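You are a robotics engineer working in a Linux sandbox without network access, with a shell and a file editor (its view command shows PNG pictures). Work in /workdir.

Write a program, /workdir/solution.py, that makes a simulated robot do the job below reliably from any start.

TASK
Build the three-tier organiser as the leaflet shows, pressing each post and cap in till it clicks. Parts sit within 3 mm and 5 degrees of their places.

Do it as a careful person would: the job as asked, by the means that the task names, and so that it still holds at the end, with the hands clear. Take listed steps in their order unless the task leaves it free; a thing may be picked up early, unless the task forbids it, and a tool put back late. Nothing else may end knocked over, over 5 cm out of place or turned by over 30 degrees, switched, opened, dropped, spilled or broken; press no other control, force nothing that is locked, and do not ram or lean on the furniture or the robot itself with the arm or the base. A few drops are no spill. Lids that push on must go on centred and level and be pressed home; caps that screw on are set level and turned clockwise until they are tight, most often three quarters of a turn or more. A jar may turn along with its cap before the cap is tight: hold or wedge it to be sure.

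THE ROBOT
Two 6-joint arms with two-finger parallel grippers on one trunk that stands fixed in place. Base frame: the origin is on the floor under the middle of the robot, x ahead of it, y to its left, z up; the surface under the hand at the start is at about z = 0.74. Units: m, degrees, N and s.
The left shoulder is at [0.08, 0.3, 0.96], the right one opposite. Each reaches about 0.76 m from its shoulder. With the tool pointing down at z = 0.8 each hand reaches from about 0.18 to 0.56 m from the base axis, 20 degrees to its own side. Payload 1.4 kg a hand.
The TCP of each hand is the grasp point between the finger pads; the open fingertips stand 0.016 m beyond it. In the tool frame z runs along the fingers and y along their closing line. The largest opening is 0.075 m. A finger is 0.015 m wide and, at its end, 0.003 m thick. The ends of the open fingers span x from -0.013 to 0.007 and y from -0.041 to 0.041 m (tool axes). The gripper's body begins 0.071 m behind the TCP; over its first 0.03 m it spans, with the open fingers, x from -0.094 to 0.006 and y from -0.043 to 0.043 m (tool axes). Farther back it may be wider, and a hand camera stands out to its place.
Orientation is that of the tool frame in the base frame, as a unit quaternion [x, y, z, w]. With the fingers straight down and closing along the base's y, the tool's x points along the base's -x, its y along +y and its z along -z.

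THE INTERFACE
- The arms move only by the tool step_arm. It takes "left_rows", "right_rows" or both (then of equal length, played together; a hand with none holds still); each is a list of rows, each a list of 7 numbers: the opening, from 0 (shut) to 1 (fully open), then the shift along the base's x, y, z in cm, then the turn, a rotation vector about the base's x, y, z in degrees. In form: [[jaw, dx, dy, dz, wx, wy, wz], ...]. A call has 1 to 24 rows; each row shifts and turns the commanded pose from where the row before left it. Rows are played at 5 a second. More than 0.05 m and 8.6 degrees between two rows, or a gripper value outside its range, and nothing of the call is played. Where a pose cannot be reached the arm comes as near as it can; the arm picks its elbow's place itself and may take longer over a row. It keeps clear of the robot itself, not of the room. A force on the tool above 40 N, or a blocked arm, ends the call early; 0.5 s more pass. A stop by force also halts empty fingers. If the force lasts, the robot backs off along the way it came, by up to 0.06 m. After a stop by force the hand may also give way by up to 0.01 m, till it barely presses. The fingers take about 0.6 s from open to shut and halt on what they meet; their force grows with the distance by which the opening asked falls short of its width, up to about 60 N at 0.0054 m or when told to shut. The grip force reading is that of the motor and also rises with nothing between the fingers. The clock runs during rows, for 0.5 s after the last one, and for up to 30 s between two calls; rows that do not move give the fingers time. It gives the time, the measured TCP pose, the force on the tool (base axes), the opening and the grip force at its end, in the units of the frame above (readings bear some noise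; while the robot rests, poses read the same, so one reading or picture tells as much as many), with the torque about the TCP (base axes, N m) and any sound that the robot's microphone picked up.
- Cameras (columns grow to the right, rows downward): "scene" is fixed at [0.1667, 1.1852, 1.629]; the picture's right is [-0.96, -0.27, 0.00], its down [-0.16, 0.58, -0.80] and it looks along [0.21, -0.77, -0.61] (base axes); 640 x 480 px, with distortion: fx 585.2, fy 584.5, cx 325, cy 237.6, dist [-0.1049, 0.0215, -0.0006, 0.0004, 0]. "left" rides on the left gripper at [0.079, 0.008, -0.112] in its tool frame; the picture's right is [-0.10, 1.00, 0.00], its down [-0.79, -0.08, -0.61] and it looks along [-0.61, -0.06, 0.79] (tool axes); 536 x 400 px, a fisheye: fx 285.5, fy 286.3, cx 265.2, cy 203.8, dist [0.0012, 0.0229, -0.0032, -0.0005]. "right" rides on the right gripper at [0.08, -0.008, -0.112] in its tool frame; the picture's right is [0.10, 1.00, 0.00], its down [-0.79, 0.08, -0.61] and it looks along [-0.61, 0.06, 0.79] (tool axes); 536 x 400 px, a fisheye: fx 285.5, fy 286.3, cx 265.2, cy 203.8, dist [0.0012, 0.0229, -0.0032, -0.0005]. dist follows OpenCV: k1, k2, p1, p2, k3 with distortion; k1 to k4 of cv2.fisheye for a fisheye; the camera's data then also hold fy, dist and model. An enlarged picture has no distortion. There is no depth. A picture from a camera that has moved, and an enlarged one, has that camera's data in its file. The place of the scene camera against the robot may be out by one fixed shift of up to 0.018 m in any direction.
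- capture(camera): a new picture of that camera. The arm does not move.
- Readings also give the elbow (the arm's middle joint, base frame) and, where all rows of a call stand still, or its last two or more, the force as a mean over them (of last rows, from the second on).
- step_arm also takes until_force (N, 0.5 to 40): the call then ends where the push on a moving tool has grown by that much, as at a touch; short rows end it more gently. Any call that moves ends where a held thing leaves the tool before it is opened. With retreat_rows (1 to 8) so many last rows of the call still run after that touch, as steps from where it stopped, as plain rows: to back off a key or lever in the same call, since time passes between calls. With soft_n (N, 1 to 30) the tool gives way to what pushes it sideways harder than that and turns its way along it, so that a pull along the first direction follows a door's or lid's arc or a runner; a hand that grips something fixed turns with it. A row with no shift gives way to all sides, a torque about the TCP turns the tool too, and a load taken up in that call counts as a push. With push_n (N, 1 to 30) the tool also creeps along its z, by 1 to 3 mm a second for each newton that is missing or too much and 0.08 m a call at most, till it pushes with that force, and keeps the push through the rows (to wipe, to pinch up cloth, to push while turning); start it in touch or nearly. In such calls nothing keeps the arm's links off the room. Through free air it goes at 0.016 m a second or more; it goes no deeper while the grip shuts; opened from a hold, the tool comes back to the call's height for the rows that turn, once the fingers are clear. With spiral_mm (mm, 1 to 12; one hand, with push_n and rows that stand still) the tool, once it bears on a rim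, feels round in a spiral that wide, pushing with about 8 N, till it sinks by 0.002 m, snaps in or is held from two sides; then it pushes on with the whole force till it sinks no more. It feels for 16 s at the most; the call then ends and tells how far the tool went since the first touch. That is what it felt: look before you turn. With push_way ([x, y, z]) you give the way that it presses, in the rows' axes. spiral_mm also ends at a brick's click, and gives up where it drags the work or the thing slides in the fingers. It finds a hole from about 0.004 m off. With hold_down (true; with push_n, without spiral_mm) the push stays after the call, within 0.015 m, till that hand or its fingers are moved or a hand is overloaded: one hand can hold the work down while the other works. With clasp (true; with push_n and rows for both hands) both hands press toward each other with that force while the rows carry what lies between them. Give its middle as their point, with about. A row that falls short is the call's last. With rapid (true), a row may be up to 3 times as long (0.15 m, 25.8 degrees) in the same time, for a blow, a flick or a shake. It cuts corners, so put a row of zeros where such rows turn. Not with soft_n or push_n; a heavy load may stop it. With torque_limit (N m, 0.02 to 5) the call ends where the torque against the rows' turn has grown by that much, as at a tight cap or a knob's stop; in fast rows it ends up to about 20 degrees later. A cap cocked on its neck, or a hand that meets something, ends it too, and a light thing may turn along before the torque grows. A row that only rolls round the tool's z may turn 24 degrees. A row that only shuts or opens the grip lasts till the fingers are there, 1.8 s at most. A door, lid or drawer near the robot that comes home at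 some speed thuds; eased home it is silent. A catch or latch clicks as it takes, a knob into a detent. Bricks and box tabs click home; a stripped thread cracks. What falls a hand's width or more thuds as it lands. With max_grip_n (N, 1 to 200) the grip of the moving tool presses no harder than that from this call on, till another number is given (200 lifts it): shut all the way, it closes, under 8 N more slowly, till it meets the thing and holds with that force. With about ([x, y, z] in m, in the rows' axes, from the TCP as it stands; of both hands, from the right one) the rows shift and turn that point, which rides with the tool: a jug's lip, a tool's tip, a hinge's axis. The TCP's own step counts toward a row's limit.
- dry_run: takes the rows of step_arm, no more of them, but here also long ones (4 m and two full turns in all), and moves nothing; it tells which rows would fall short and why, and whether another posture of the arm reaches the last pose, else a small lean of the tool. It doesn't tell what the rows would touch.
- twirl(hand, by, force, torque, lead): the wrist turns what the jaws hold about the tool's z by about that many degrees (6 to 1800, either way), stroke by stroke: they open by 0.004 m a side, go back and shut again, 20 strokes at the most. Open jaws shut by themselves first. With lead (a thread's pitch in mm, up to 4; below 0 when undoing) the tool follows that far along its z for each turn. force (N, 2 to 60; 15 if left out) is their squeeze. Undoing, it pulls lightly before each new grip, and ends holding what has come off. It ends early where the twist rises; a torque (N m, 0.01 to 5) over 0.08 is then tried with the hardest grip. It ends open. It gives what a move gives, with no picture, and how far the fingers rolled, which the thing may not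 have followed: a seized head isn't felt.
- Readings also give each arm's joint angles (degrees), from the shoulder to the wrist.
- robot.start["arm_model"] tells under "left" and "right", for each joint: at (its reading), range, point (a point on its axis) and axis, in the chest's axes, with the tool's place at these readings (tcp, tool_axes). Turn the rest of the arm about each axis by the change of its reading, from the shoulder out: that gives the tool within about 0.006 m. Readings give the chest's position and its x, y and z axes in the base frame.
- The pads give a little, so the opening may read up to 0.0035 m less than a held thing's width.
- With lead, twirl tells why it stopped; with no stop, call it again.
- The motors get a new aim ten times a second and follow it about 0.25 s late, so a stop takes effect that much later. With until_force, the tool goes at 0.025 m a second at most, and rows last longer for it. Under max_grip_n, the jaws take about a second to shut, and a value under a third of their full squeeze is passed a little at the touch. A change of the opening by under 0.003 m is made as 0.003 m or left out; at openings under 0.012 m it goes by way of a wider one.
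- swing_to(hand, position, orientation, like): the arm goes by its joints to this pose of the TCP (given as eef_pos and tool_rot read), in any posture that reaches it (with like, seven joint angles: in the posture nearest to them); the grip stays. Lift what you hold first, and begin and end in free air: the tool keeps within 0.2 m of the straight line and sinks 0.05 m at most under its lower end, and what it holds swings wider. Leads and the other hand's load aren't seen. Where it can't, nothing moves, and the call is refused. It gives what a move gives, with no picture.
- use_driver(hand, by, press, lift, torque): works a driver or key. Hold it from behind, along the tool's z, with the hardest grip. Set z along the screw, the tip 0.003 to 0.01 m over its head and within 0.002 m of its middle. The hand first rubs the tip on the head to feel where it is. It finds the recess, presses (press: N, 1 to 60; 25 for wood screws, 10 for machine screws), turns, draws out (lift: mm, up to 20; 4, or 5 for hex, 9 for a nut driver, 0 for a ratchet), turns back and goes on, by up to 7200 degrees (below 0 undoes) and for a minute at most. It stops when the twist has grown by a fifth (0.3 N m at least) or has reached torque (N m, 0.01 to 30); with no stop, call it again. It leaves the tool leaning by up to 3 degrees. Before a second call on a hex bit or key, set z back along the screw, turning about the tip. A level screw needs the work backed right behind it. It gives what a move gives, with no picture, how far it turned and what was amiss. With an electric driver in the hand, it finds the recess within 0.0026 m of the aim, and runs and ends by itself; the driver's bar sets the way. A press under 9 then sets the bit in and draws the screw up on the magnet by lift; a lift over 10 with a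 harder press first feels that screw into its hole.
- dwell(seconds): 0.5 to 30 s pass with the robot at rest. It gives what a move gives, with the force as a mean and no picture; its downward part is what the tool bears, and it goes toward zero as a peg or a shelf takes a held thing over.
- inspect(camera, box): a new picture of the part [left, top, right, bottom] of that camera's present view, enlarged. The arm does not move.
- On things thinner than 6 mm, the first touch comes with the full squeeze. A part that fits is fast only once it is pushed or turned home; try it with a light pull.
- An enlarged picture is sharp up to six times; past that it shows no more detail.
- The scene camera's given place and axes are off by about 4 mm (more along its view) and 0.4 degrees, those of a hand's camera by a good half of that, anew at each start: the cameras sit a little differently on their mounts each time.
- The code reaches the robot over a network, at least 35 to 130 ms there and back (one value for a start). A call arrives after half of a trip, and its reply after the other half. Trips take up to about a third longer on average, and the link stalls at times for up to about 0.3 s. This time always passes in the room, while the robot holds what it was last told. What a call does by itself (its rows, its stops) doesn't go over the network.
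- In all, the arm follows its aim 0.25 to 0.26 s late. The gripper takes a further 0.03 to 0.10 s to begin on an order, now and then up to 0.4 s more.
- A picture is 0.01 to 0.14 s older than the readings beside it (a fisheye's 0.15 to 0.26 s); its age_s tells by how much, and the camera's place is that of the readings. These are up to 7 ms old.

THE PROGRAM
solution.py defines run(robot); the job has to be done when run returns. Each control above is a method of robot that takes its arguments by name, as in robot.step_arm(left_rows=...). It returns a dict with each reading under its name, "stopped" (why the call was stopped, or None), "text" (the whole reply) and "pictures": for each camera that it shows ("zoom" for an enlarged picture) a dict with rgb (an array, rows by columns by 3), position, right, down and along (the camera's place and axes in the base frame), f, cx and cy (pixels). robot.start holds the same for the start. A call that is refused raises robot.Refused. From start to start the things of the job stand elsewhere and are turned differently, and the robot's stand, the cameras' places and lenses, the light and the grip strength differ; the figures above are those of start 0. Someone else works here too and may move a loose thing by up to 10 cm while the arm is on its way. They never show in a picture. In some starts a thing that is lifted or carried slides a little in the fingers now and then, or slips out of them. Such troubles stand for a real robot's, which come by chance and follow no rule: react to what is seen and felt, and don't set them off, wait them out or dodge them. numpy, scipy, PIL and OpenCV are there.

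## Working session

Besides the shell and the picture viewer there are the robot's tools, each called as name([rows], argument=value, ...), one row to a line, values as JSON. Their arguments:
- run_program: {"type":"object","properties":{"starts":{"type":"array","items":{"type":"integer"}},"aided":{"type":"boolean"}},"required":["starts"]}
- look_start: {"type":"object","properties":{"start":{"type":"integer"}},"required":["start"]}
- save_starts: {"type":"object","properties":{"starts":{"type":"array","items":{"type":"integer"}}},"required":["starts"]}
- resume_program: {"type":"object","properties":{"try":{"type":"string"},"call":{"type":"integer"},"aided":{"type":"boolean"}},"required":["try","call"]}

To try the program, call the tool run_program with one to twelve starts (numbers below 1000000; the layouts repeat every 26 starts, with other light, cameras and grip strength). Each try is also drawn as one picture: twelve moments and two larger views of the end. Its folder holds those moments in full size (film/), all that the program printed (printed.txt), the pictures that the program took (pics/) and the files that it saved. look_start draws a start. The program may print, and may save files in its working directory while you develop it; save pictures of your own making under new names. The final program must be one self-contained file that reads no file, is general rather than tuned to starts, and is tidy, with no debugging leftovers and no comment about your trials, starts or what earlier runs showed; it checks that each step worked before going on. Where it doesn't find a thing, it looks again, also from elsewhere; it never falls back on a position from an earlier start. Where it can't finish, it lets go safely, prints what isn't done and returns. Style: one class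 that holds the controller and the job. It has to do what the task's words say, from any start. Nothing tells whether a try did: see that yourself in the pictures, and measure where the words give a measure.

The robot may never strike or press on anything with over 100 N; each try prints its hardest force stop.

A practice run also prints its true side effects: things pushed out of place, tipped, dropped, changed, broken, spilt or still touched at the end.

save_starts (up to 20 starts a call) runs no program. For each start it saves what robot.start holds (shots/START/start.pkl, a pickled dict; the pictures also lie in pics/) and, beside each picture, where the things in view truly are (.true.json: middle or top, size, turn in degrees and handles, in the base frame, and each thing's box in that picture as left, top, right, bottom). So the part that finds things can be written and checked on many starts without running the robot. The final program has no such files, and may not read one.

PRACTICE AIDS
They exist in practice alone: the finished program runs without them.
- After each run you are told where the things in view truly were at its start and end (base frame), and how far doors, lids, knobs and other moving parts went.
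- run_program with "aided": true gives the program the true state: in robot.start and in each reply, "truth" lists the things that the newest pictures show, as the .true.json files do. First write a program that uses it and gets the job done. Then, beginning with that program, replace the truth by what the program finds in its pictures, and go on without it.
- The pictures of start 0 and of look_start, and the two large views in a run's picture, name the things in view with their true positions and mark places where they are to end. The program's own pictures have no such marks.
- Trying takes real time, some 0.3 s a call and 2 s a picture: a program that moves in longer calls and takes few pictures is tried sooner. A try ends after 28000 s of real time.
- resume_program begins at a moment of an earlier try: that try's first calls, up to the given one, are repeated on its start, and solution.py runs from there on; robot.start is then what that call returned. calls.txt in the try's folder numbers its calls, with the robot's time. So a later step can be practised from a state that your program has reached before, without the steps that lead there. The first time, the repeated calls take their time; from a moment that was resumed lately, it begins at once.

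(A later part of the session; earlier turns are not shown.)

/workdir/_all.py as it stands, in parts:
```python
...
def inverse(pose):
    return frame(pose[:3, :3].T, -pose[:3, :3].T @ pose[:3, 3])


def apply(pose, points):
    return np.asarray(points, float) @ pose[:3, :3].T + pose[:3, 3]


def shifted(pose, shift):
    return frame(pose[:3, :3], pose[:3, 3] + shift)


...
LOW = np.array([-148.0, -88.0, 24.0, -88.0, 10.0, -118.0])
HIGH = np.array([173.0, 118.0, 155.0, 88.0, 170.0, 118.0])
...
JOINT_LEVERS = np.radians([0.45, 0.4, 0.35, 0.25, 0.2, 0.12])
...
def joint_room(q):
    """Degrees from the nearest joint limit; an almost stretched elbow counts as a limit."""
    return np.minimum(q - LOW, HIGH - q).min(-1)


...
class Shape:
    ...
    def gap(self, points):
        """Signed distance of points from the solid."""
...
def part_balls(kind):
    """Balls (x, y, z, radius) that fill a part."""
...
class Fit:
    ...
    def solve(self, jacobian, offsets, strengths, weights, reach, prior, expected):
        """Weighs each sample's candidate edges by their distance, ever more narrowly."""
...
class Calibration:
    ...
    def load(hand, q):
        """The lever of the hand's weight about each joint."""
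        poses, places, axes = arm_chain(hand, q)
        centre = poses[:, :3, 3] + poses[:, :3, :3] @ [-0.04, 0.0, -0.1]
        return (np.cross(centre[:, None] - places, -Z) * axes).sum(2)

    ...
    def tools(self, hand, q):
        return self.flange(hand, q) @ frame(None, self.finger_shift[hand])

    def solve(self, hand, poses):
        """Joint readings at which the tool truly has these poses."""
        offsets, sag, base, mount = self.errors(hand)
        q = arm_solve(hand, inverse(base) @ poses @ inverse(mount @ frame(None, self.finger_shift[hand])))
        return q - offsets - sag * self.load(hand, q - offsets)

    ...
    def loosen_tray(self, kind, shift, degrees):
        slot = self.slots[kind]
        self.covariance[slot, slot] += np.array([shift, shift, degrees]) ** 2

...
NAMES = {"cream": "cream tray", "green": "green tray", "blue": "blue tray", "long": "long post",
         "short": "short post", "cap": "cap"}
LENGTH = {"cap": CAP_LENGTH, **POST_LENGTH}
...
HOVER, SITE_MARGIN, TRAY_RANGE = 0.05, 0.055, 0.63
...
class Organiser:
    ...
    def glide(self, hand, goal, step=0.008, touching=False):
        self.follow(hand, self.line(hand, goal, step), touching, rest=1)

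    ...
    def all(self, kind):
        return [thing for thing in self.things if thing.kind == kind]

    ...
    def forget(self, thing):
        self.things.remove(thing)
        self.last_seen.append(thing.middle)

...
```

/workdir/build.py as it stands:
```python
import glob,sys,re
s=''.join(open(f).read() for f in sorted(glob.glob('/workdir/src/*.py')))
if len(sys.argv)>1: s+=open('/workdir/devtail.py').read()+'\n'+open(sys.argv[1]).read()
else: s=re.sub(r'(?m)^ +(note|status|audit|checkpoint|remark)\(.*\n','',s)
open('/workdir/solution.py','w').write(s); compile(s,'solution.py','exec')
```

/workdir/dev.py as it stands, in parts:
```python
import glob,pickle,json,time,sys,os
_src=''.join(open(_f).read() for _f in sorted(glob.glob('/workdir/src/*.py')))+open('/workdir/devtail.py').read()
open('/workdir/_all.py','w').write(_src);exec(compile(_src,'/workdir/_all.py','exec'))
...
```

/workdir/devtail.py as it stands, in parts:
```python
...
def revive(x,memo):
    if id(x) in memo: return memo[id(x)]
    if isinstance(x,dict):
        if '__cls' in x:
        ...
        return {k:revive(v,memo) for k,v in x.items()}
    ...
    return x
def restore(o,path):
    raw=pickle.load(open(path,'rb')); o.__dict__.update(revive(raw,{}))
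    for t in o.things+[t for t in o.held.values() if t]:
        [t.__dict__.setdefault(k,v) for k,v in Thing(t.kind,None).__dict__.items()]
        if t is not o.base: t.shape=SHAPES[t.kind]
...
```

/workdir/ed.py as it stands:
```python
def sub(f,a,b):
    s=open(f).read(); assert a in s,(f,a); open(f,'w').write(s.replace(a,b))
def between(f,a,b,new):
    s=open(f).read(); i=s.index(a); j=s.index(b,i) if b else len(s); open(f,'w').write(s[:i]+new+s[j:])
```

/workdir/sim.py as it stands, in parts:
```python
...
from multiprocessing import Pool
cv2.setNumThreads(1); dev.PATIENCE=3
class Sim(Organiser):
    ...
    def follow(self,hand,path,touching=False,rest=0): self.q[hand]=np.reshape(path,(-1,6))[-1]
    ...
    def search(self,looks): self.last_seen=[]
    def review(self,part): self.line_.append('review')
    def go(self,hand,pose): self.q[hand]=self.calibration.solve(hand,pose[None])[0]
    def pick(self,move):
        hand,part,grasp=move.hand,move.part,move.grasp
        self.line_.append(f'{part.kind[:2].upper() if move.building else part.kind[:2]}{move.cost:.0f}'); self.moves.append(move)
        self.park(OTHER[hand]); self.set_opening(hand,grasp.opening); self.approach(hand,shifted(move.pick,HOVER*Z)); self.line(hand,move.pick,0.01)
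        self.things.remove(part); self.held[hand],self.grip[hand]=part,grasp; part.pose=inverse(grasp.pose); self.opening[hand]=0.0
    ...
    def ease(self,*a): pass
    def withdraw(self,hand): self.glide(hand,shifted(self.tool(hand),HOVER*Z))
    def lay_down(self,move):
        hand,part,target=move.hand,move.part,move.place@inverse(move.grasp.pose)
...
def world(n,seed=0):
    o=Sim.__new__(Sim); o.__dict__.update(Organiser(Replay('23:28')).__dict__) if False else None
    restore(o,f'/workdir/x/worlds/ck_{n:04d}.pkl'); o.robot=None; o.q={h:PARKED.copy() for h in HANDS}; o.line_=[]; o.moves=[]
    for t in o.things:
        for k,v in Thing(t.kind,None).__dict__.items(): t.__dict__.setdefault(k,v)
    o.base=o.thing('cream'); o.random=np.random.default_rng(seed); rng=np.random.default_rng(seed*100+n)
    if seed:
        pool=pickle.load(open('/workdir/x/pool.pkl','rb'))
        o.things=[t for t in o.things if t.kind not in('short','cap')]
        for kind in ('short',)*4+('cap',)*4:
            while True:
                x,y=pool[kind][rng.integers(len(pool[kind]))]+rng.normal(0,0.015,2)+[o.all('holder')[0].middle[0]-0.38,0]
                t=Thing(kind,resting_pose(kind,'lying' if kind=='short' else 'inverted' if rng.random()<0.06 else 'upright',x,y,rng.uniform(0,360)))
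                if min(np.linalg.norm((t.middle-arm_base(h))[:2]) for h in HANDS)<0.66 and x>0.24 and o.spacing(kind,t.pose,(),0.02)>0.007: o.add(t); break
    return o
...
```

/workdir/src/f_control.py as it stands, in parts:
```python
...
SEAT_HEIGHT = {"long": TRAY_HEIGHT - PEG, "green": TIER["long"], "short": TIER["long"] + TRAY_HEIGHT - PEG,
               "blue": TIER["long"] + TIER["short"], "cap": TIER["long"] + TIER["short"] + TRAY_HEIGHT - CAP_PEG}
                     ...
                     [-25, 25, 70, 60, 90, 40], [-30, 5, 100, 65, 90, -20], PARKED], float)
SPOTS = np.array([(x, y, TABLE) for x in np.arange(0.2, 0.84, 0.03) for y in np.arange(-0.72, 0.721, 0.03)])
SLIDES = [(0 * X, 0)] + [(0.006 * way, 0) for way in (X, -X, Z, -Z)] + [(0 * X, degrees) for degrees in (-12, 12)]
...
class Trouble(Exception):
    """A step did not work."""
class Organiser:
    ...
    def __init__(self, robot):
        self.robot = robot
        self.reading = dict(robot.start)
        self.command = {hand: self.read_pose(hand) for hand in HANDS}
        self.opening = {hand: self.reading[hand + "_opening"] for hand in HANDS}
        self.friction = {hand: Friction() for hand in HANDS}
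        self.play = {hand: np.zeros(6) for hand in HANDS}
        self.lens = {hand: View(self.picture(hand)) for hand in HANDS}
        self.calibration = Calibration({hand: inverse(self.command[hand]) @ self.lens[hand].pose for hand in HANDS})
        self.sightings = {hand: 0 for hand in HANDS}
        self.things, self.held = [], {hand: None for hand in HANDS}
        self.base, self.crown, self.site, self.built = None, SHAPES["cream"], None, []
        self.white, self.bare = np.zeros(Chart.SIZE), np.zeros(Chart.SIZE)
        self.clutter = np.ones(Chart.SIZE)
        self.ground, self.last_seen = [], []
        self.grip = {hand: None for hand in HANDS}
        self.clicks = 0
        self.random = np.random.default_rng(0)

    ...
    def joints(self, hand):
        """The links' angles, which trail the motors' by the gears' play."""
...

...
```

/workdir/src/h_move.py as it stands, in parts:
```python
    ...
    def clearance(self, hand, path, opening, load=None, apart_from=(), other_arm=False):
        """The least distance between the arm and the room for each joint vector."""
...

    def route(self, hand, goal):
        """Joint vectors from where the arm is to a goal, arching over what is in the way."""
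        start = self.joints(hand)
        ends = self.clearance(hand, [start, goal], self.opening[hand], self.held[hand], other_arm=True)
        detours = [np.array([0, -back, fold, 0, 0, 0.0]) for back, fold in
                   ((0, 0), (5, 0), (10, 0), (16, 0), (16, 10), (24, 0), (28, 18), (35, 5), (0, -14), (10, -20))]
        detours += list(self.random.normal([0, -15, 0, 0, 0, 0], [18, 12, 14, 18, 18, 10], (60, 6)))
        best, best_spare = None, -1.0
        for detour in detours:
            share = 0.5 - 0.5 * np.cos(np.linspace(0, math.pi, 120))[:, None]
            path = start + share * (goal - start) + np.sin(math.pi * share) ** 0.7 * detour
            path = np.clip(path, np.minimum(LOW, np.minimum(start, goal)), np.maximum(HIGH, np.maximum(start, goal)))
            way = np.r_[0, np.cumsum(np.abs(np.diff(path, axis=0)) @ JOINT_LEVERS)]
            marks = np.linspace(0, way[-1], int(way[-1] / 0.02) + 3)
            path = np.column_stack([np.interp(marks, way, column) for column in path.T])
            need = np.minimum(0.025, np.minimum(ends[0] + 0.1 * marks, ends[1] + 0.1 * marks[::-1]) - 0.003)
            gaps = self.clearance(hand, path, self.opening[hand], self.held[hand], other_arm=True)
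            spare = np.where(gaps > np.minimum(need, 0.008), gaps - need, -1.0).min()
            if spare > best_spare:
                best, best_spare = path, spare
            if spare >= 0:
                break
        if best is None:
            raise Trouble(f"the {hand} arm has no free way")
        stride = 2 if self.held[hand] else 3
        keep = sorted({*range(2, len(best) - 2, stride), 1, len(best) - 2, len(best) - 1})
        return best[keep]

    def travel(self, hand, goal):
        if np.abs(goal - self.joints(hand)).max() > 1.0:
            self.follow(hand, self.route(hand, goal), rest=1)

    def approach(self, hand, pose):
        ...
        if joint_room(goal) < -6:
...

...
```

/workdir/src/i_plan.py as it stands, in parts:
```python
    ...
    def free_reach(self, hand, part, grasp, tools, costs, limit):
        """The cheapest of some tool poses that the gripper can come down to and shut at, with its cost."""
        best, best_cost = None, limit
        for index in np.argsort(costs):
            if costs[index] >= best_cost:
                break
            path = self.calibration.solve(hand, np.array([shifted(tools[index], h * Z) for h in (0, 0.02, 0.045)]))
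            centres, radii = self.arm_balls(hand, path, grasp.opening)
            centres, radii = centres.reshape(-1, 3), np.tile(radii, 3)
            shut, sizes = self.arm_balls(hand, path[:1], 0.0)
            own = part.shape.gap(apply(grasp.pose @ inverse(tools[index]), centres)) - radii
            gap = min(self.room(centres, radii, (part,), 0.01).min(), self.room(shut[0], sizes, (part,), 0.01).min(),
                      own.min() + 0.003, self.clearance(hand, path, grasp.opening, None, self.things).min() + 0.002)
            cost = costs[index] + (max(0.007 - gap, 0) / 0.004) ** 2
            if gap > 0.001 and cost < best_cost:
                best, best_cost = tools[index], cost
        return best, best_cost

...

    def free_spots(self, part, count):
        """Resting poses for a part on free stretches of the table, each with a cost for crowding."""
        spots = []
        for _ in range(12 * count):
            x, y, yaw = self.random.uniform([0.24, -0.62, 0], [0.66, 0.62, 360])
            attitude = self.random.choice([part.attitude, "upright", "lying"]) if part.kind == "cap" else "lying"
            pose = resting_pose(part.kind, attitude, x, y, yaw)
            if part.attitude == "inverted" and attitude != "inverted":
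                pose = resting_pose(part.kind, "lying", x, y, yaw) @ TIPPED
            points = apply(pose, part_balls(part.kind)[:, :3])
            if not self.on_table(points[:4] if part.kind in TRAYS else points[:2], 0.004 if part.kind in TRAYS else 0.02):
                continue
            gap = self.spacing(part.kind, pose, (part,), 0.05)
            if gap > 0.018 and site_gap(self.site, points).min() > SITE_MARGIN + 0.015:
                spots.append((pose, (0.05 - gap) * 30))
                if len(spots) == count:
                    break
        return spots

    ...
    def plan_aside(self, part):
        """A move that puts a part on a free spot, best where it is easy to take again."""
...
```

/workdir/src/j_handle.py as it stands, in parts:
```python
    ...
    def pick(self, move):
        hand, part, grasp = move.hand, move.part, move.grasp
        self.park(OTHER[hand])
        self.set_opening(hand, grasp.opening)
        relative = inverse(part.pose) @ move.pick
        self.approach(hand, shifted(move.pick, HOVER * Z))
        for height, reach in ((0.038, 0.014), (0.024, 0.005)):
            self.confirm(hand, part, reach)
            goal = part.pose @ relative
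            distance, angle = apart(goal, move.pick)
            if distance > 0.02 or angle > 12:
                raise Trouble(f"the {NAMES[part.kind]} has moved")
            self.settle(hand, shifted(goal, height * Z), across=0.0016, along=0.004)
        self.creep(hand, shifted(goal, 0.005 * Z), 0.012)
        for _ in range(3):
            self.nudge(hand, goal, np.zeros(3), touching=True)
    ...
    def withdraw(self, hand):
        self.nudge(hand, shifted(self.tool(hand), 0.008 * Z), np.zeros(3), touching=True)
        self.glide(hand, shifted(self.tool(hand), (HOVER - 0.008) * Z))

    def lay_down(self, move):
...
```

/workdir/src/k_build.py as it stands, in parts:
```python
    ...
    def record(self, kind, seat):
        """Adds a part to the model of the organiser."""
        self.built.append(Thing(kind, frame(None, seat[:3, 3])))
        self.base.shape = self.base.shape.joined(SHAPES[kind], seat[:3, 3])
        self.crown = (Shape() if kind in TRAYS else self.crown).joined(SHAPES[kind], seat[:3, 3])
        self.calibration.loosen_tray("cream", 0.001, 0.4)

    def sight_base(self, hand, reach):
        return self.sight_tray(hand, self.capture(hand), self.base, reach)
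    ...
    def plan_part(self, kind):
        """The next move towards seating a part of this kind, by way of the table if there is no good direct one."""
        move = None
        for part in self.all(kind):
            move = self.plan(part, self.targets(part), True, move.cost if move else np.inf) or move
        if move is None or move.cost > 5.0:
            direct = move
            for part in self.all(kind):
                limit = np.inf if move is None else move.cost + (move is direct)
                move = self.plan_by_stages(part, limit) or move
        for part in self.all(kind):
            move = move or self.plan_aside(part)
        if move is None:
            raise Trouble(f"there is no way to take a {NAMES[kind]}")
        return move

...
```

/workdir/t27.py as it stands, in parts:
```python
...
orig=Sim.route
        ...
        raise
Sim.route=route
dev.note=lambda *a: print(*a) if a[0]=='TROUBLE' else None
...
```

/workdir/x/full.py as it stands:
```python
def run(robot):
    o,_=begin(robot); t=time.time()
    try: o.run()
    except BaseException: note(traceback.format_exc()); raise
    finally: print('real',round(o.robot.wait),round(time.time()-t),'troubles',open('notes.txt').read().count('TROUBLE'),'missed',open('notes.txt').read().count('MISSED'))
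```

```bash
cd /workdir && python3 - <<'E'
from ed import *
between('src/h_move.py','    def route(self, hand, goal):','    def travel(','''    def rise(self, hand, q, height):
        """Joint vectors that lift the tool straight up from a posture, as far as the arm can."""
        tool = self.calibration.tools(hand, q[None])[0]
        path = self.calibration.solve(hand, np.array([shifted(tool, share * height * Z) for share in (0.3, 0.6, 1)]))
        return np.vstack([q, path[np.cumprod(joint_room(path) > 0) * height > 0]])

    def route(self, hand, goal):
        """Joint vectors from where the arm is to a goal, arching over what is in the way."""
        start = self.joints(hand)
        ends = self.clearance(hand, [start, goal], self.opening[hand], self.held[hand], other_arm=True)
        ways = [(height, np.array([0, -back, fold, 0, 0, 0.0])) for height in (0.0, 0.04, 0.08) for back, fold in ARCHES]
        ways += zip(self.random.uniform(0, 0.1, 60), self.random.normal([0, -15, 0, 0, 0, 0], [18, 12, 14, 18, 18, 10], (60, 6)))
        best, best_spare = None, -1.0
        for height, detour in ways:
            up, down = (self.rise(hand, q, height * (gap < 0.035)) for q, gap in zip((start, goal), ends))
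            share = 0.5 - 0.5 * np.cos(np.linspace(0, math.pi, 120))[:, None]
            arch = up[-1] + share * (down[-1] - up[-1]) + np.sin(math.pi * share) ** 0.7 * detour
            path = np.clip(np.vstack([up, arch, down[::-1]]), np.min([LOW, start, goal], 0), np.max([HIGH, start, goal], 0))
            way = np.r_[0, np.cumsum(np.abs(np.diff(path, axis=0)) @ JOINT_LEVERS)]
            marks = np.linspace(0, way[-1], int(way[-1] / 0.02) + 3)
            path = np.column_stack([np.interp(marks, way, column) for column in path.T])
            need = np.minimum(0.025, np.minimum(ends[0] + 0.1 * marks, ends[1] + 0.1 * marks[::-1]) - 0.003)
            gaps = self.clearance(hand, path, self.opening[hand], self.held[hand], other_arm=True)
            spare = np.where(gaps > np.minimum(need, 0.008), gaps - need, -1.0).min()
            if spare > best_spare:
                keep = (np.arange(len(path)) % (2 if self.held[hand] else 3) == 1) | (gaps < 0.025)
                keep[0], keep[-2:] = False, True
                best, best_spare = path[keep], spare
            if spare >= 0:
                break
        if best is None:
            raise Trouble(f"the {hand} arm has no free way")
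        return best

''')
sub('src/f_control.py','SPOTS = np','ARCHES = ((0, 0), (5, 0), (10, 0), (16, 0), (16, 10), (24, 0), (28, 18), (35, 5), (0, -14), (10, -20))\nSPOTS = np')
E
cat >> t27.py <<'E'
E
sed -i 's/^Sim.route=route/Sim.route=route\nol=Sim.line\ndef line(self,hand,goal,step):\n    try: return ol(self,hand,goal,step)\n    except Trouble:\n        print("LINE",hand,self.joints(hand).round(),self.calibration.solve(hand,goal[None]).round(),self.tool(hand)[:3,3],goal[:3,3],self.calibration.solve(hand,self.moves[-1].place[None]).round()); raise\nSim.line=line/' t27.py
(timeout 280 python3 t27.py 1 > /tmp/a1.txt; timeout 280 python3 t27.py 2 >/tmp/a2.txt) & (timeout 280 python3 t27.py 4 > /tmp/a4.txt;  timeout 280 python3 t27.py 5 > /tmp/a5.txt); wait; tail -n 20 /tmp/a[1245].txt
```

```text
==> /tmp/a1.txt <==
ROUTE right None [-45.   0. 100.  78.  90. -60.] [ 61.  21. 128. -22.  90.  -2.] [40.    5.38] [ 0.22 -0.5   1.  ] [0.28 0.1  0.84]
[40. 40. 40. 40. 40. 40. 40. 40. 40. 40. 40. 40. 40. 40. 40. 40. 40. 40. 40. 40. 40. 31.  6. -4.  5.]
TROUBLE the right arm has no free way
['sh4', 'ca1', 'cr1', 'LO1', 'LO1', 'LO1', 'LO1', 'LO1', 'GR1', 'SH1', 'SH2', 'sh5', 'SH1', 'sh7', 'SH2', 'BL1', 'CA1', 'CA1', 'CA1', 'CA1']

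==> /tmp/a2.txt <==
ROUTE right None [ 29.  20. 126. -18.  90.   1.] [-45.   0. 100.  78.  90. -60.] [ 5.98 40.  ] [ 0.46 -0.07  0.85] [ 0.21 -0.5   1.  ]
[ 6. -4. 19. 40. 40. 40. 40. 40. 40. 40. 40. 40. 40. 40. 40. 40. 40. 40. 40. 40. 40. 40. 40. 40. 40.]
TROUBLE the right arm has no free way
ROUTE left None [ 44.  51.  71.  69. 136. -78.] [  7.  10. 143. -12. 121.  31.] [15.58  5.78] [0.47 0.1  0.89] [0.41 0.32 0.83]
[ 16.  11.   9.   9.  10.  12.  14.  13.   6.  -1.  -6.  -2.   7.  19.  31.  35.  26.  17.   9.   1.  -5. -10.  -6.  -2.   6.]
TROUBLE the left arm has no free way
ROUTE left None [ 44.  51.  71.  69. 136. -78.] [ 12.  14. 143. -16. 135.  40.] [15.58  5.8 ] [0.47 0.1  0.89] [0.41 0.32 0.83]
[ 16.  12.  10.   9.  10.  12.  14.  11.   7.  -3.  -9. -11.  -2.   9.  19.  32.  30.  21.  12.   5.  -2. -10.  -7.  -2.   6.]
TROUBLE the left arm has no free way
['sh4', 'cr0', 'sh13', 'LO1', 'LO1', 'LO1', 'LO1', 'LO2', 'LO2', 'LO3', 'GR1', 'SH2', 'SH2', 'SH2', 'SH4', 'BL1', 'CA1', 'CA1', 'CA1', 'CA1']

==> /tmp/a4.txt <==
ROUTE left None [-45.   0. 100.  78.  90. -60.] [ 21.  11. 141. -18.  58. -25.] [40.    5.91] [0.21 0.49 0.99] [0.38 0.1  0.83]
[40. 40. 40. 40. 40. 40. 40. 40. 40. 40. 40. 40. 40. 40. 40. 40. 38. 37. 35. 34. 32. 31. 10. -7.  6.]
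TROUBLE the left arm has no free way
['cr0', 'LO1', 'LO1', 'LO1', 'LO1', 'LO2', 'GR1', 'SH2', 'SH3', 'SH3', 'sh6', 'SH2', 'BL1', 'CA1', 'CA1', 'CA1', 'CA1']

==> /tmp/a5.txt <==
ROUTE right None [-45.   0. 100.  78.  90. -60.] [ 64.  56.  67.   5. 104.  10.] [40.    5.92] [ 0.21 -0.5   0.99] [0.37 0.25 0.83]
[ 40.  40.  40.  40.  40.  40.  40.  40.  40.  40.  40.  40.  40.  40.  40.  40.  40.  40.  40.  40.  18.  12.   8. -12.   6.]
TROUBLE the right arm has no free way
LINE right [ 37.  43.  46.  74.  71. -53.] [[ 37.  55.  13.  96.  71. -53.]] [0.43 0.01 0.97] [0.43 0.01 1.02] [[ 37.  43.  46.  74.  71. -53.]]
TROUBLE the right arm cannot follow that line
['sh3', 'cr0', 'LO1', 'LO1', 'LO1', 'LO1', 'LO1', 'GR0', 'SH1', 'SH3', 'SH3', 'SH4', 'bl5', 'BL1', 'CA1', 'CA1', 'CA1', 'ca12', 'CA3']
```

```bash
cd /workdir && python3 - <<'E'
from ed import *
sub('src/h_move.py','''        path = self.calibration.solve(hand, np.array([shifted(tool, share * height * Z) for share in (0.3, 0.6, 1)]))
        return np.vstack([q, path[np.cumprod(joint_room(path) > 0) * height > 0]])
''','''        path = self.calibration.solve(hand, np.array([shifted(tool, i * height / 5 * Z) for i in range(1, 6)]))
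        return np.vstack([q, path[np.cumprod(joint_room(path) > min(joint_room(q), 0) - 2) * height > 0]])
''')
sub('src/h_move.py','''            need = np.minimum(0.025, np.minimum(ends[0] + 0.1 * marks, ends[1] + 0.1 * marks[::-1]) - 0.003)
            gaps = self.clearance(hand, path, self.opening[hand], self.held[hand], other_arm=True)
            spare = np.where(gaps > np.minimum(need, 0.008), gaps - need, -1.0).min()
''','''            growth = 0.1 * np.maximum(marks - height, 0)
            need = np.minimum(0.025, np.minimum(ends[0] + growth, ends[1] + growth[::-1]) - 0.003)
            gaps = self.clearance(hand, path, self.opening[hand], self.held[hand], other_arm=True)
            spare = np.where(gaps > np.minimum(need, 0.008), gaps - need, -1.0).min()
''')
sub('src/j_handle.py','''        self.glide(hand, shifted(self.tool(hand), (HOVER - 0.008) * Z))
''','''        self.follow(hand, self.rise(hand, self.joints(hand), HOVER - 0.008), rest=1)
''')
sub('src/j_handle.py','''        self.approach(hand, shifted(move.pick, HOVER * Z))
        for height, reach in ((0.038, 0.014), (0.024, 0.005)):
''','''        hover = max(HOVER, apply(part.pose, LENGTH.get(part.kind, 0.0) * Z)[2] - move.pick[2, 3] + 0.022)
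        self.approach(hand, shifted(move.pick, hover * Z))
        for height, reach in ((hover - 0.012, 0.014), (0.024, 0.005)):
''')
sub('sim.py','''self.approach(hand,shifted(move.pick,HOVER*Z));''','''self.approach(hand,shifted(move.pick,max(HOVER, apply(part.pose, LENGTH.get(part.kind, 0.0) * Z)[2] - move.pick[2, 3] + 0.022)*Z));''')
sub('sim.py','''    def withdraw(self,hand): self.glide(hand,shifted(self.tool(hand),HOVER*Z))
''','''    def withdraw(self,hand): self.follow(hand,self.rise(hand,self.joints(hand),HOVER))
''')
E
(timeout 280 python3 t27.py 1 > /tmp/a1.txt; timeout 280 python3 t27.py 2 >/tmp/a2.txt) & (timeout 280 python3 t27.py 4 > /tmp/a4.txt;  timeout 280 python3 t27.py 5 > /tmp/a5.txt); wait; tail -n 20 /tmp/a[1245].txt
```

```text
==> /tmp/a1.txt <==
['sh4', 'ca1', 'cr1', 'LO1', 'LO1', 'LO1', 'LO1', 'GR1', 'SH1', 'SH2', 'sh5', 'SH1', 'sh7', 'SH2', 'BL1', 'CA1', 'CA1', 'CA1', 'CA1']

==> /tmp/a2.txt <==
['sh4', 'cr0', 'sh13', 'LO1', 'LO1', 'LO1', 'LO1', 'GR1', 'SH2', 'SH2', 'SH2', 'SH4', 'BL1', 'CA1', 'CA1', 'CA1', 'CA1']

==> /tmp/a4.txt <==
['cr0', 'LO1', 'LO1', 'LO1', 'LO1', 'GR1', 'SH2', 'SH3', 'SH3', 'sh7', 'SH2', 'BL1', 'CA1', 'CA1', 'CA1', 'CA1']

==> /tmp/a5.txt <==
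['sh3', 'cr0', 'LO1', 'LO1', 'LO1', 'LO1', 'GR0', 'SH1', 'SH3', 'SH3', 'SH4', 'bl5', 'BL1', 'CA1', 'CA1', 'CA1', 'ca12', 'CA3']
```

```bash
cd /workdir && python3 - <<'E'
from ed import *
sub('src/k_build.py','''        for part in self.all(kind):
            move = move or self.plan_aside(part)
        if move is None:
            raise Trouble(f"there is no way to take a {NAMES[kind]}")
        return move
''','''        for part in self.all(kind) + self.neighbours(kind):
            move = move or self.plan_aside(part)
        if move is None:
            self.slack = min(self.slack + 0.001, 0.005)
            for part in self.all(kind):
                self.forget(part)
            raise Trouble(f"there is no way to take a {NAMES[kind]}")
        return move
''')
sub('src/k_build.py','''        self.calibration.loosen_tray("cream", 0.001, 0.4)
''','''        self.calibration.loosen_tray("cream", 0.001, 0.4)
        self.slack = 0.0
''')
sub('src/i_plan.py','''            if gap > 0.001 and cost < best_cost:''','''            if gap > 0.001 - self.slack and cost < best_cost:''')
sub('src/i_plan.py','''    def free_spots(''','''    def neighbours(self, kind):
        """The other loose parts that lie close to a part of this kind, the nearest first."""
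        gaps = {thing: min(thing.shape.gap(apply(inverse(thing.pose) @ part.pose, part_balls(kind)[:, :3])).min()
                           for part in self.all(kind))
                for thing in self.things if thing.kind in SEAT_HEIGHT and thing.kind != kind}
        return sorted((thing for thing in gaps if gaps[thing] < 0.04), key=gaps.get)

    def free_spots(''')
sub('src/f_control.py','''        self.clicks = 0
''','''        self.clicks, self.slack = 0, 0.0
''')
sub('sim.py','''    def review(self,part): self.line_.append('review')
''','''    def forget(self,part): self.line_.append('forget')
''')
sub('sim.py','''o.base=o.thing('cream');''','''o.base=o.thing('cream'); o.slack=0.0;''')
sub('sim.py','dev.PATIENCE=3','dev.PATIENCE=6')
sub('devtail.py','''    raw=pickle.load(open(path,'rb')); o.__dict__.update(revive(raw,{}))
''','''    raw=pickle.load(open(path,'rb')); o.__dict__.update(dict(slack=0.0)); o.__dict__.update(revive(raw,{}))
''')
E
timeout 560 python3 sim.py 20 20/1 3/1 4/2 6/3
```

```text
20/0 ok 165s n=19 cr2 LO1 LO1 LO1 LO1 GR1 SH2 SH3 sh7 SH1 ca0 forget forget forget sh17 SH5 bl6 BL2 CA1 CA1 CA1 CA1 ['there is no way to take a short post']
20/1 ok 58s n=20 ca1 sh6 sh2 cr2 LO1 LO1 LO1 LO1 GR1 SH1 SH1 SH2 SH3 ca0 bl5 BL2 CA1 CA1 CA1 CA2 
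3/1 ok 71s n=18 sh5 sh3 cr3 LO1 LO1 LO1 LO1 GR1 SH1 SH2 SH2 sh6 SH2 BL1 CA1 CA1 CA1 CA1 
4/2 ok 88s n=19 sh3 sh4 ca1 cr0 LO1 LO1 LO1 LO1 GR0 SH1 SH1 SH2 sh5 SH1 BL0 CA1 CA1 CA1 CA1 
6/3 ok 58s n=18 sh3 sh4 cr3 LO1 LO1 LO1 LO1 GR1 SH1 SH1 SH3 sh7 SH2 BL1 CA1 CA1 CA1 CA1 
```

```bash
cd /workdir && python3 build.py x/full.py
```

```text
(no output)
```

run_program(starts=[40,41,42,44])

```text
start 40: the program ran to its end; ended at 1106 s after 728 calls; force stops 0; side effects: none; picture: runs/025_start40/film.png
truly, at the start (base frame, m): small cream tray middle [0.651, 0.117, 0.759], turned 7.0 degrees; small green tray middle [0.662, 0.468, 0.755], turned 90.0 degrees; small blue tray middle [0.677, -0.214, 0.755], turned -79.0 degrees; long post middle [0.465, 0.384, 0.8], turned -96.0 degrees; long post middle [0.46, 0.336, 0.8], turned -96.0 degrees; long post middle [0.455, 0.289, 0.8], turned -96.0 degrees; long post middle [0.451, 0.241, 0.8], turned -96.0 degrees; short post middle [0.504, -0.035, 0.75], turned -91.0 degrees; short post middle [0.674, -0.019, 0.75], turned -119.0 degrees; short post middle [0.529, -0.315, 0.75], turned -116.0 degrees; short post middle [0.424, -0.028, 0.75], turned 153.0 degrees; post cap middle [0.361, 0.377, 0.753], turned -77.0 degrees; post cap middle [0.481, 0.152, 0.753], turned -80.0 degrees; post cap middle [0.36, -0.139, 0.753], turned -125.0 degrees; post cap middle [0.497, 0.072, 0.753], turned -115.0 degrees; post holder middle [0.462, 0.36, 0.75], turned -96.0 degrees
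truly, at the end (base frame, m): small cream tray middle [0.421, 0.033, 0.759], turned -88.0 degrees; small green tray middle [0.421, 0.033, 0.873], turned 92.0 degrees; small blue tray middle [0.42, 0.033, 0.958], turned -88.0 degrees; long post middle [0.369, -0.057, 0.817], turned -139.0 degrees; long post middle [0.479, -0.054, 0.817], turned -158.0 degrees; long post middle [0.363, 0.119, 0.817], turned 58.0 degrees; short post middle [0.363, 0.119, 0.915], turned 77.0 degrees; short post middle [0.478, -0.053, 0.915], turned -133.0 degrees; short post middle [0.368, -0.057, 0.915], turned -17.0 degrees; post cap middle [0.362, 0.119, 0.975], turned -121.0 degrees; post cap middle [0.472, 0.123, 0.975], turned -80.0 degrees; post cap middle [0.368, -0.057, 0.975], turned -114.0 degrees; post cap middle [0.478, -0.053, 0.975], turned -149.0 degrees; post holder middle [0.462, 0.36, 0.75], turned -96.0 degrees; post holder middle [0.43, -0.22, 0.75], turned -90.0 degrees
The organiser is built; all posts and caps clicked.
real 922 1054 troubles 1 missed 1

start 41: the program ran to its end; ended at 1189 s after 748 calls; force stops 0; side effects: none; picture: runs/025_start41/film.png
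truly, at the start (base frame, m): small cream tray middle [0.637, -0.141, 0.759], turned -53.0 degrees; small green tray middle [0.557, 0.322, 0.755], turned -44.0 degrees; small blue tray middle [0.613, -0.472, 0.755], turned -118.0 degrees; long post middle [0.366, 0.211, 0.8], turned -85.0 degrees; long post middle [0.37, 0.163, 0.8], turned -85.0 degrees; long post middle [0.374, 0.115, 0.8], turned -85.0 degrees; long post middle [0.378, 0.067, 0.8], turned -85.0 degrees; short post middle [0.493, -0.208, 0.75], turned -93.0 degrees; short post middle [0.439, -0.6, 0.75], turned 104.0 degrees; short post middle [0.288, -0.202, 0.75], turned -104.0 degrees; short post middle [0.415, -0.181, 0.75], turned -169.0 degrees; post cap middle [0.461, 0.001, 0.753], turned -90.0 degrees; post cap middle [0.411, -0.11, 0.753], turned -23.0 degrees; post cap middle [0.369, -0.623, 0.753], turned -129.0 degrees; post cap middle [0.304, -0.35, 0.753], turned -48.0 degrees; post holder middle [0.38, -0.42, 0.75], turned -90.0 degrees
truly, at the end (base frame, m): small cream tray middle [0.384, -0.048, 0.759], turned -179.0 degrees; small green tray middle [0.383, -0.047, 0.873], turned 1.0 degrees; small blue tray middle [0.383, -0.047, 0.958], turned -179.0 degrees; long post middle [0.297, -0.104, 0.817], turned 51.0 degrees; long post middle [0.471, 0.009, 0.817], turned -92.0 degrees; long post middle [0.295, 0.006, 0.817], turned 70.0 degrees; long post middle [0.473, -0.101, 0.817], turned -102.0 degrees; short post middle [0.296, -0.104, 0.915], turned -47.0 degrees; short post middle [0.294, 0.006, 0.915], turned -98.0 degrees; short post middle [0.47, 0.009, 0.915], turned 158.0 degrees; short post middle [0.472, -0.1, 0.915], turned -154.0 degrees; post cap middle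 [0.294, 0.006, 0.975], turned -92.0 degrees; post cap middle [0.296, -0.104, 0.975], turned -13.0 degrees; post cap middle [0.472, -0.1, 0.975], turned -55.0 degrees; post cap middle [0.47, 0.01, 0.975], turned -74.0 degrees; post holder middle [0.38, -0.42, 0.75], turned -90.0 degrees
The organiser is built; all posts and caps clicked.
real 967 1186 troubles 1 missed 0

start 42: the program ran to its end; ended at 912 s after 615 calls; force stops 0; side effects: none; picture: runs/025_start42/film.png
truly, at the start (base frame, m): small cream tray middle [0.499, -0.093, 0.759], turned -88.0 degrees; small green tray middle [0.597, 0.297, 0.755], turned -10.0 degrees; small blue tray middle [0.607, -0.405, 0.755], turned -162.0 degrees; long post middle [0.346, 0.292, 0.8], turned -92.0 degrees; long post middle [0.344, 0.244, 0.8], turned -92.0 degrees; long post middle [0.342, 0.196, 0.8], turned -92.0 degrees; long post middle [0.341, 0.148, 0.8], turned -92.0 degrees; short post middle [0.659, -0.12, 0.75], turned 58.0 degrees; short post middle [0.341, -0.013, 0.75], turned -119.0 degrees; short post middle [0.525, -0.274, 0.75], turned -7.0 degrees; short post middle [0.36, -0.157, 0.75], turned 71.0 degrees; post cap middle [0.552, 0.184, 0.753], turned -135.0 degrees; post cap middle [0.465, 0.09, 0.753], turned 128.0 degrees; post cap middle [0.316, -0.253, 0.753], turned -145.0 degrees; post cap middle [0.499, -0.532, 0.753], turned -17.0 degrees; post holder middle [0.345, 0.268, 0.75], turned -92.0 degrees
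truly, at the end (base frame, m): small cream tray middle [0.375, -0.006, 0.759], turned -91.0 degrees; small green tray middle [0.375, -0.006, 0.873], turned -91.0 degrees; small blue tray middle [0.374, -0.006, 0.958], turned -91.0 degrees; long post middle [0.431, 0.082, 0.817], turned 69.0 degrees; long post middle [0.319, -0.093, 0.817], turned -110.0 degrees; long post middle [0.429, -0.094, 0.817], turned -110.0 degrees; long post middle [0.321, 0.083, 0.817], turned -110.0 degrees; short post middle [0.431, 0.081, 0.915], turned -66.0 degrees; short post middle [0.321, 0.083, 0.915], turned 171.0 degrees; short post middle [0.429, -0.095, 0.915], turned -73.0 degrees; short post middle [0.319, -0.093, 0.915], turned -67.0 degrees; post cap middle [0.43, 0.081, 0.975], turned -156.0 degrees; post cap middle [0.32, 0.082, 0.975], turned 110.0 degrees; post cap middle [0.318, -0.094, 0.975], turned -121.0 degrees; post cap middle [0.428, -0.095, 0.975], turned 46.0 degrees; post holder middle [0.38, -0.37, 0.75], turned -90.0 degrees
The organiser is built; all posts and caps clicked.
real 750 871 troubles 0 missed 0

start 44: the program ran to its end; ended at 1151 s after 717 calls; force stops 0; side effects: none; picture: runs/025_start44/film.png
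truly, at the start (base frame, m): small cream tray middle [0.596, -0.004, 0.759], turned 113.0 degrees; small green tray middle [0.572, 0.291, 0.755], turned 144.0 degrees; small blue tray middle [0.563, -0.247, 0.755], turned 81.0 degrees; long post middle [0.38, 0.304, 0.8], turned -90.0 degrees; long post middle [0.38, 0.256, 0.8], turned -90.0 degrees; long post middle [0.38, 0.208, 0.8], turned -90.0 degrees; long post middle [0.38, 0.16, 0.8], turned -90.0 degrees; short post middle [0.429, -0.025, 0.75], turned -137.0 degrees; short post middle [0.459, -0.428, 0.75], turned -98.0 degrees; short post middle [0.387, -0.531, 0.75], turned 165.0 degrees; short post middle [0.423, -0.116, 0.75], turned -56.0 degrees; post cap middle [0.318, 0.259, 0.753], turned -71.0 degrees; post cap middle [0.426, 0.323, 0.753], turned -90.0 degrees; post cap middle [0.641, -0.411, 0.753], turned 47.0 degrees; post cap middle [0.463, -0.266, 0.753], turned 134.0 degrees; post holder middle [0.38, -0.32, 0.75], turned -90.0 degrees
truly, at the end (base frame, m): small cream tray middle [0.372, 0.011, 0.759], turned 90.0 degrees; small green tray middle [0.372, 0.011, 0.873], turned 90.0 degrees; small blue tray middle [0.372, 0.011, 0.958], turned 90.0 degrees; long post middle [0.317, 0.098, 0.817], turned 54.0 degrees; long post middle [0.427, 0.099, 0.817], turned -97.0 degrees; long post middle [0.318, -0.078, 0.817], turned -124.0 degrees; long post middle [0.428, -0.077, 0.817], turned -89.0 degrees; short post middle [0.317, 0.099, 0.915], turned 27.0 degrees; short post middle [0.427, -0.077, 0.915], turned -27.0 degrees; short post middle [0.427, 0.099, 0.915], turned 67.0 degrees; short post middle [0.317, -0.077, 0.915], turned -107.0 degrees; post cap middle [0.317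, 0.099, 0.975], turned -52.0 degrees; post cap middle [0.427, 0.099, 0.975], turned -118.0 degrees; post cap middle [0.318, -0.077, 0.975], turned 101.0 degrees; post cap middle [0.428, -0.077, 0.975], turned -36.0 degrees; post holder middle [0.38, -0.32, 0.75], turned -90.0 degrees
The organiser is built; all posts and caps clicked.
real 930 1078 troubles 2 missed 0
```

```bash
cd /workdir; for s in 40 41 44; do echo == $s; grep -n -B7 -A5 -E "TROUBLE|MISSED" runs/025_start$s/notes.txt | cut -c1-150; grep -c REMARK runs/025_start$s/notes.txt; done; grep -h REMARK runs/025_start4*/notes.txt | cut -c1-160 | head -20
```

```text
== 40
121-load long 0.51 47 [-1.97 -0.09  0.8 ] [-0.11  0.46  0.17]
122-load long 0.56 55 [ 2.5   0.12 -4.86] [-0.13 -2.93  0.15]
123-sight cream 0.71 325 [-2.1   1.2   0.64]
124-load long 0.46 45 [0.02 0.03 0.09] [-0.03  0.15  0.04]
125-sight cream 0.7 345 [-0.03  0.12 -0.21]
126-entry [-0.32  0.1  15.81]
127-height [12.74] [ 2.3  -4.09]
128:MISSED
129-load long 0.56 55 [-0.04 -0.03  0.03] [ 0.01  0.18 -0.01]
130-sight cream 0.7 328 [-0.4  -1.3   0.33]
131-load long 0.47 46 [ 0.08  0.03 -0.26] [-0.02 -0.19  0.03]
132-sight cream 0.69 345 [ 0.01 -0.02 -0.31]
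133-entry [-0.31  0.97 15.75]
--
221-height [-0.46] [-1.85  0.08]
222-9.0 p [460.4 111.2 910.4] F [ 0.8 -0.1 10. ]
223-13.0 p [459.3 110.8 907.6] F [ 1.7  1.8 13.8] heard: snap
224-[ck 522 t=813] blue
225-move shift blue right cost 3.1 beta -24 pick [17. 71. 41. 40. 92.  9.] place [18. 55. 72. 25. 92.  8.]
226-sight blue 0.75 486 [14.24 12.92  5.87]
227-REMARK recalibrating right
228:TROUBLE the right arm cannot follow that line
229-[ck 526 t=822] blue
230-move shift blue right cost 4.8 beta -41 pick [ -8.  66.  54.  34.  55. -54.] place [  0.  39. 110. -10.  70. -23.]
231-sight blue 0.66 412 [-6.72 -6.55 -4.4 ]
232-sight blue 0.65 363 [-1.13 -1.5  -0.52]
233-settled [-0.15  0.1   1.86]
1
== 41
171-relocate short [0.76, 0.58] 118 [ 1.06 -1.47  0.87]
172-relocate short [0.76] 110 [-0.46 -0.09 -0.3 ]
173-settled [1.59 0.16 0.85]
174-width 0.0175 52.6
175-load short 0.7 69 [-0.56 -0.1   0.38] [ 0.01 -0.2  -0.05]
176-load short 0.66 65 [ 0.08  0.01 -0.14] [ 0.   -0.04  0.01]
177-sight cream 0.75 76 [0.44 0.68 0.37]
178:TROUBLE the organiser is not where it was
179-[ck 471 t=759] short
180-load short 0.72 71 [-0.07  0.    0.07] [-0.    0.03 -0.  ]
181-relocate short [0.76, 0.58] 117 [ 0.17 -0.04 -0.23]
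182-search ['cream'] right [ 59.81  -6.92 110.88  75.81 110.22 -82.77]
183-sight cream 0.72 602 [-0.64 -4.56 -0.91]
0
== 44
149-relocate short [0.72] 106 [ 0.26 -0.15  0.15]
150-settled [ 0.01  0.03 -0.01]
151-width 0.018 55.8
152-load short 0.67 68 [-0.5   0.02 -0.88] [-0.12 -0.42 -0.12]
153-load short 0.71 71 [0.03 0.   0.  ] [0.03 0.02 0.03]
154-sight cream 0.65 75 [-1.72  0.47 -0.44]
155-sight blue 0.74 568 [0.13 0.   0.9 ]
156:TROUBLE the organiser is not where it was
157-[ck 356 t=559] short
158-load short 0.67 68 [ 0.03 -0.   -0.09] [0.   0.04 0.  ]
159-relocate short [0.75, 0.57] 110 [-5.61  6.14 -1.22]
160-search ['cream'] left [40.24 28.07 70.09 61.26 83.13 73.27]
161-sight cream 0.7 599 [-0.21 -0.39 -0.05]
--
165-relocate short [0.76] 110 [ 0.48 -0.07  0.57]
166-settled [-1.15 -0.26  0.04]
167-width 0.0172 55.9
168-load short 0.63 60 [1.71 0.08 0.23] [-0.1   0.02 -0.07]
169-load short 0.72 69 [ 0.08 -0.02 -0.13] [ 0.02 -0.    0.01]
170-sight cream 0.69 81 [-1.26  0.41 -0.29]
171-sight blue 0.73 563 [0.4  0.13 0.22]
172:TROUBLE the organiser is not where it was
173-[ck 393 t=628] short
174-load short 0.71 69 [-0.01 -0.05  0.05] [0.03 0.   0.  ]
175-relocate short [0.75, 0.58] 115 [-0.83  0.47 -1.36]
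176-search ['cream'] right [ 48.85  25.34  67.98  81.59 118.33 -21.71]
177-sight cream 0.67 391 [-0.64  0.83 -0.68]
0
REMARK recalibrating right
```

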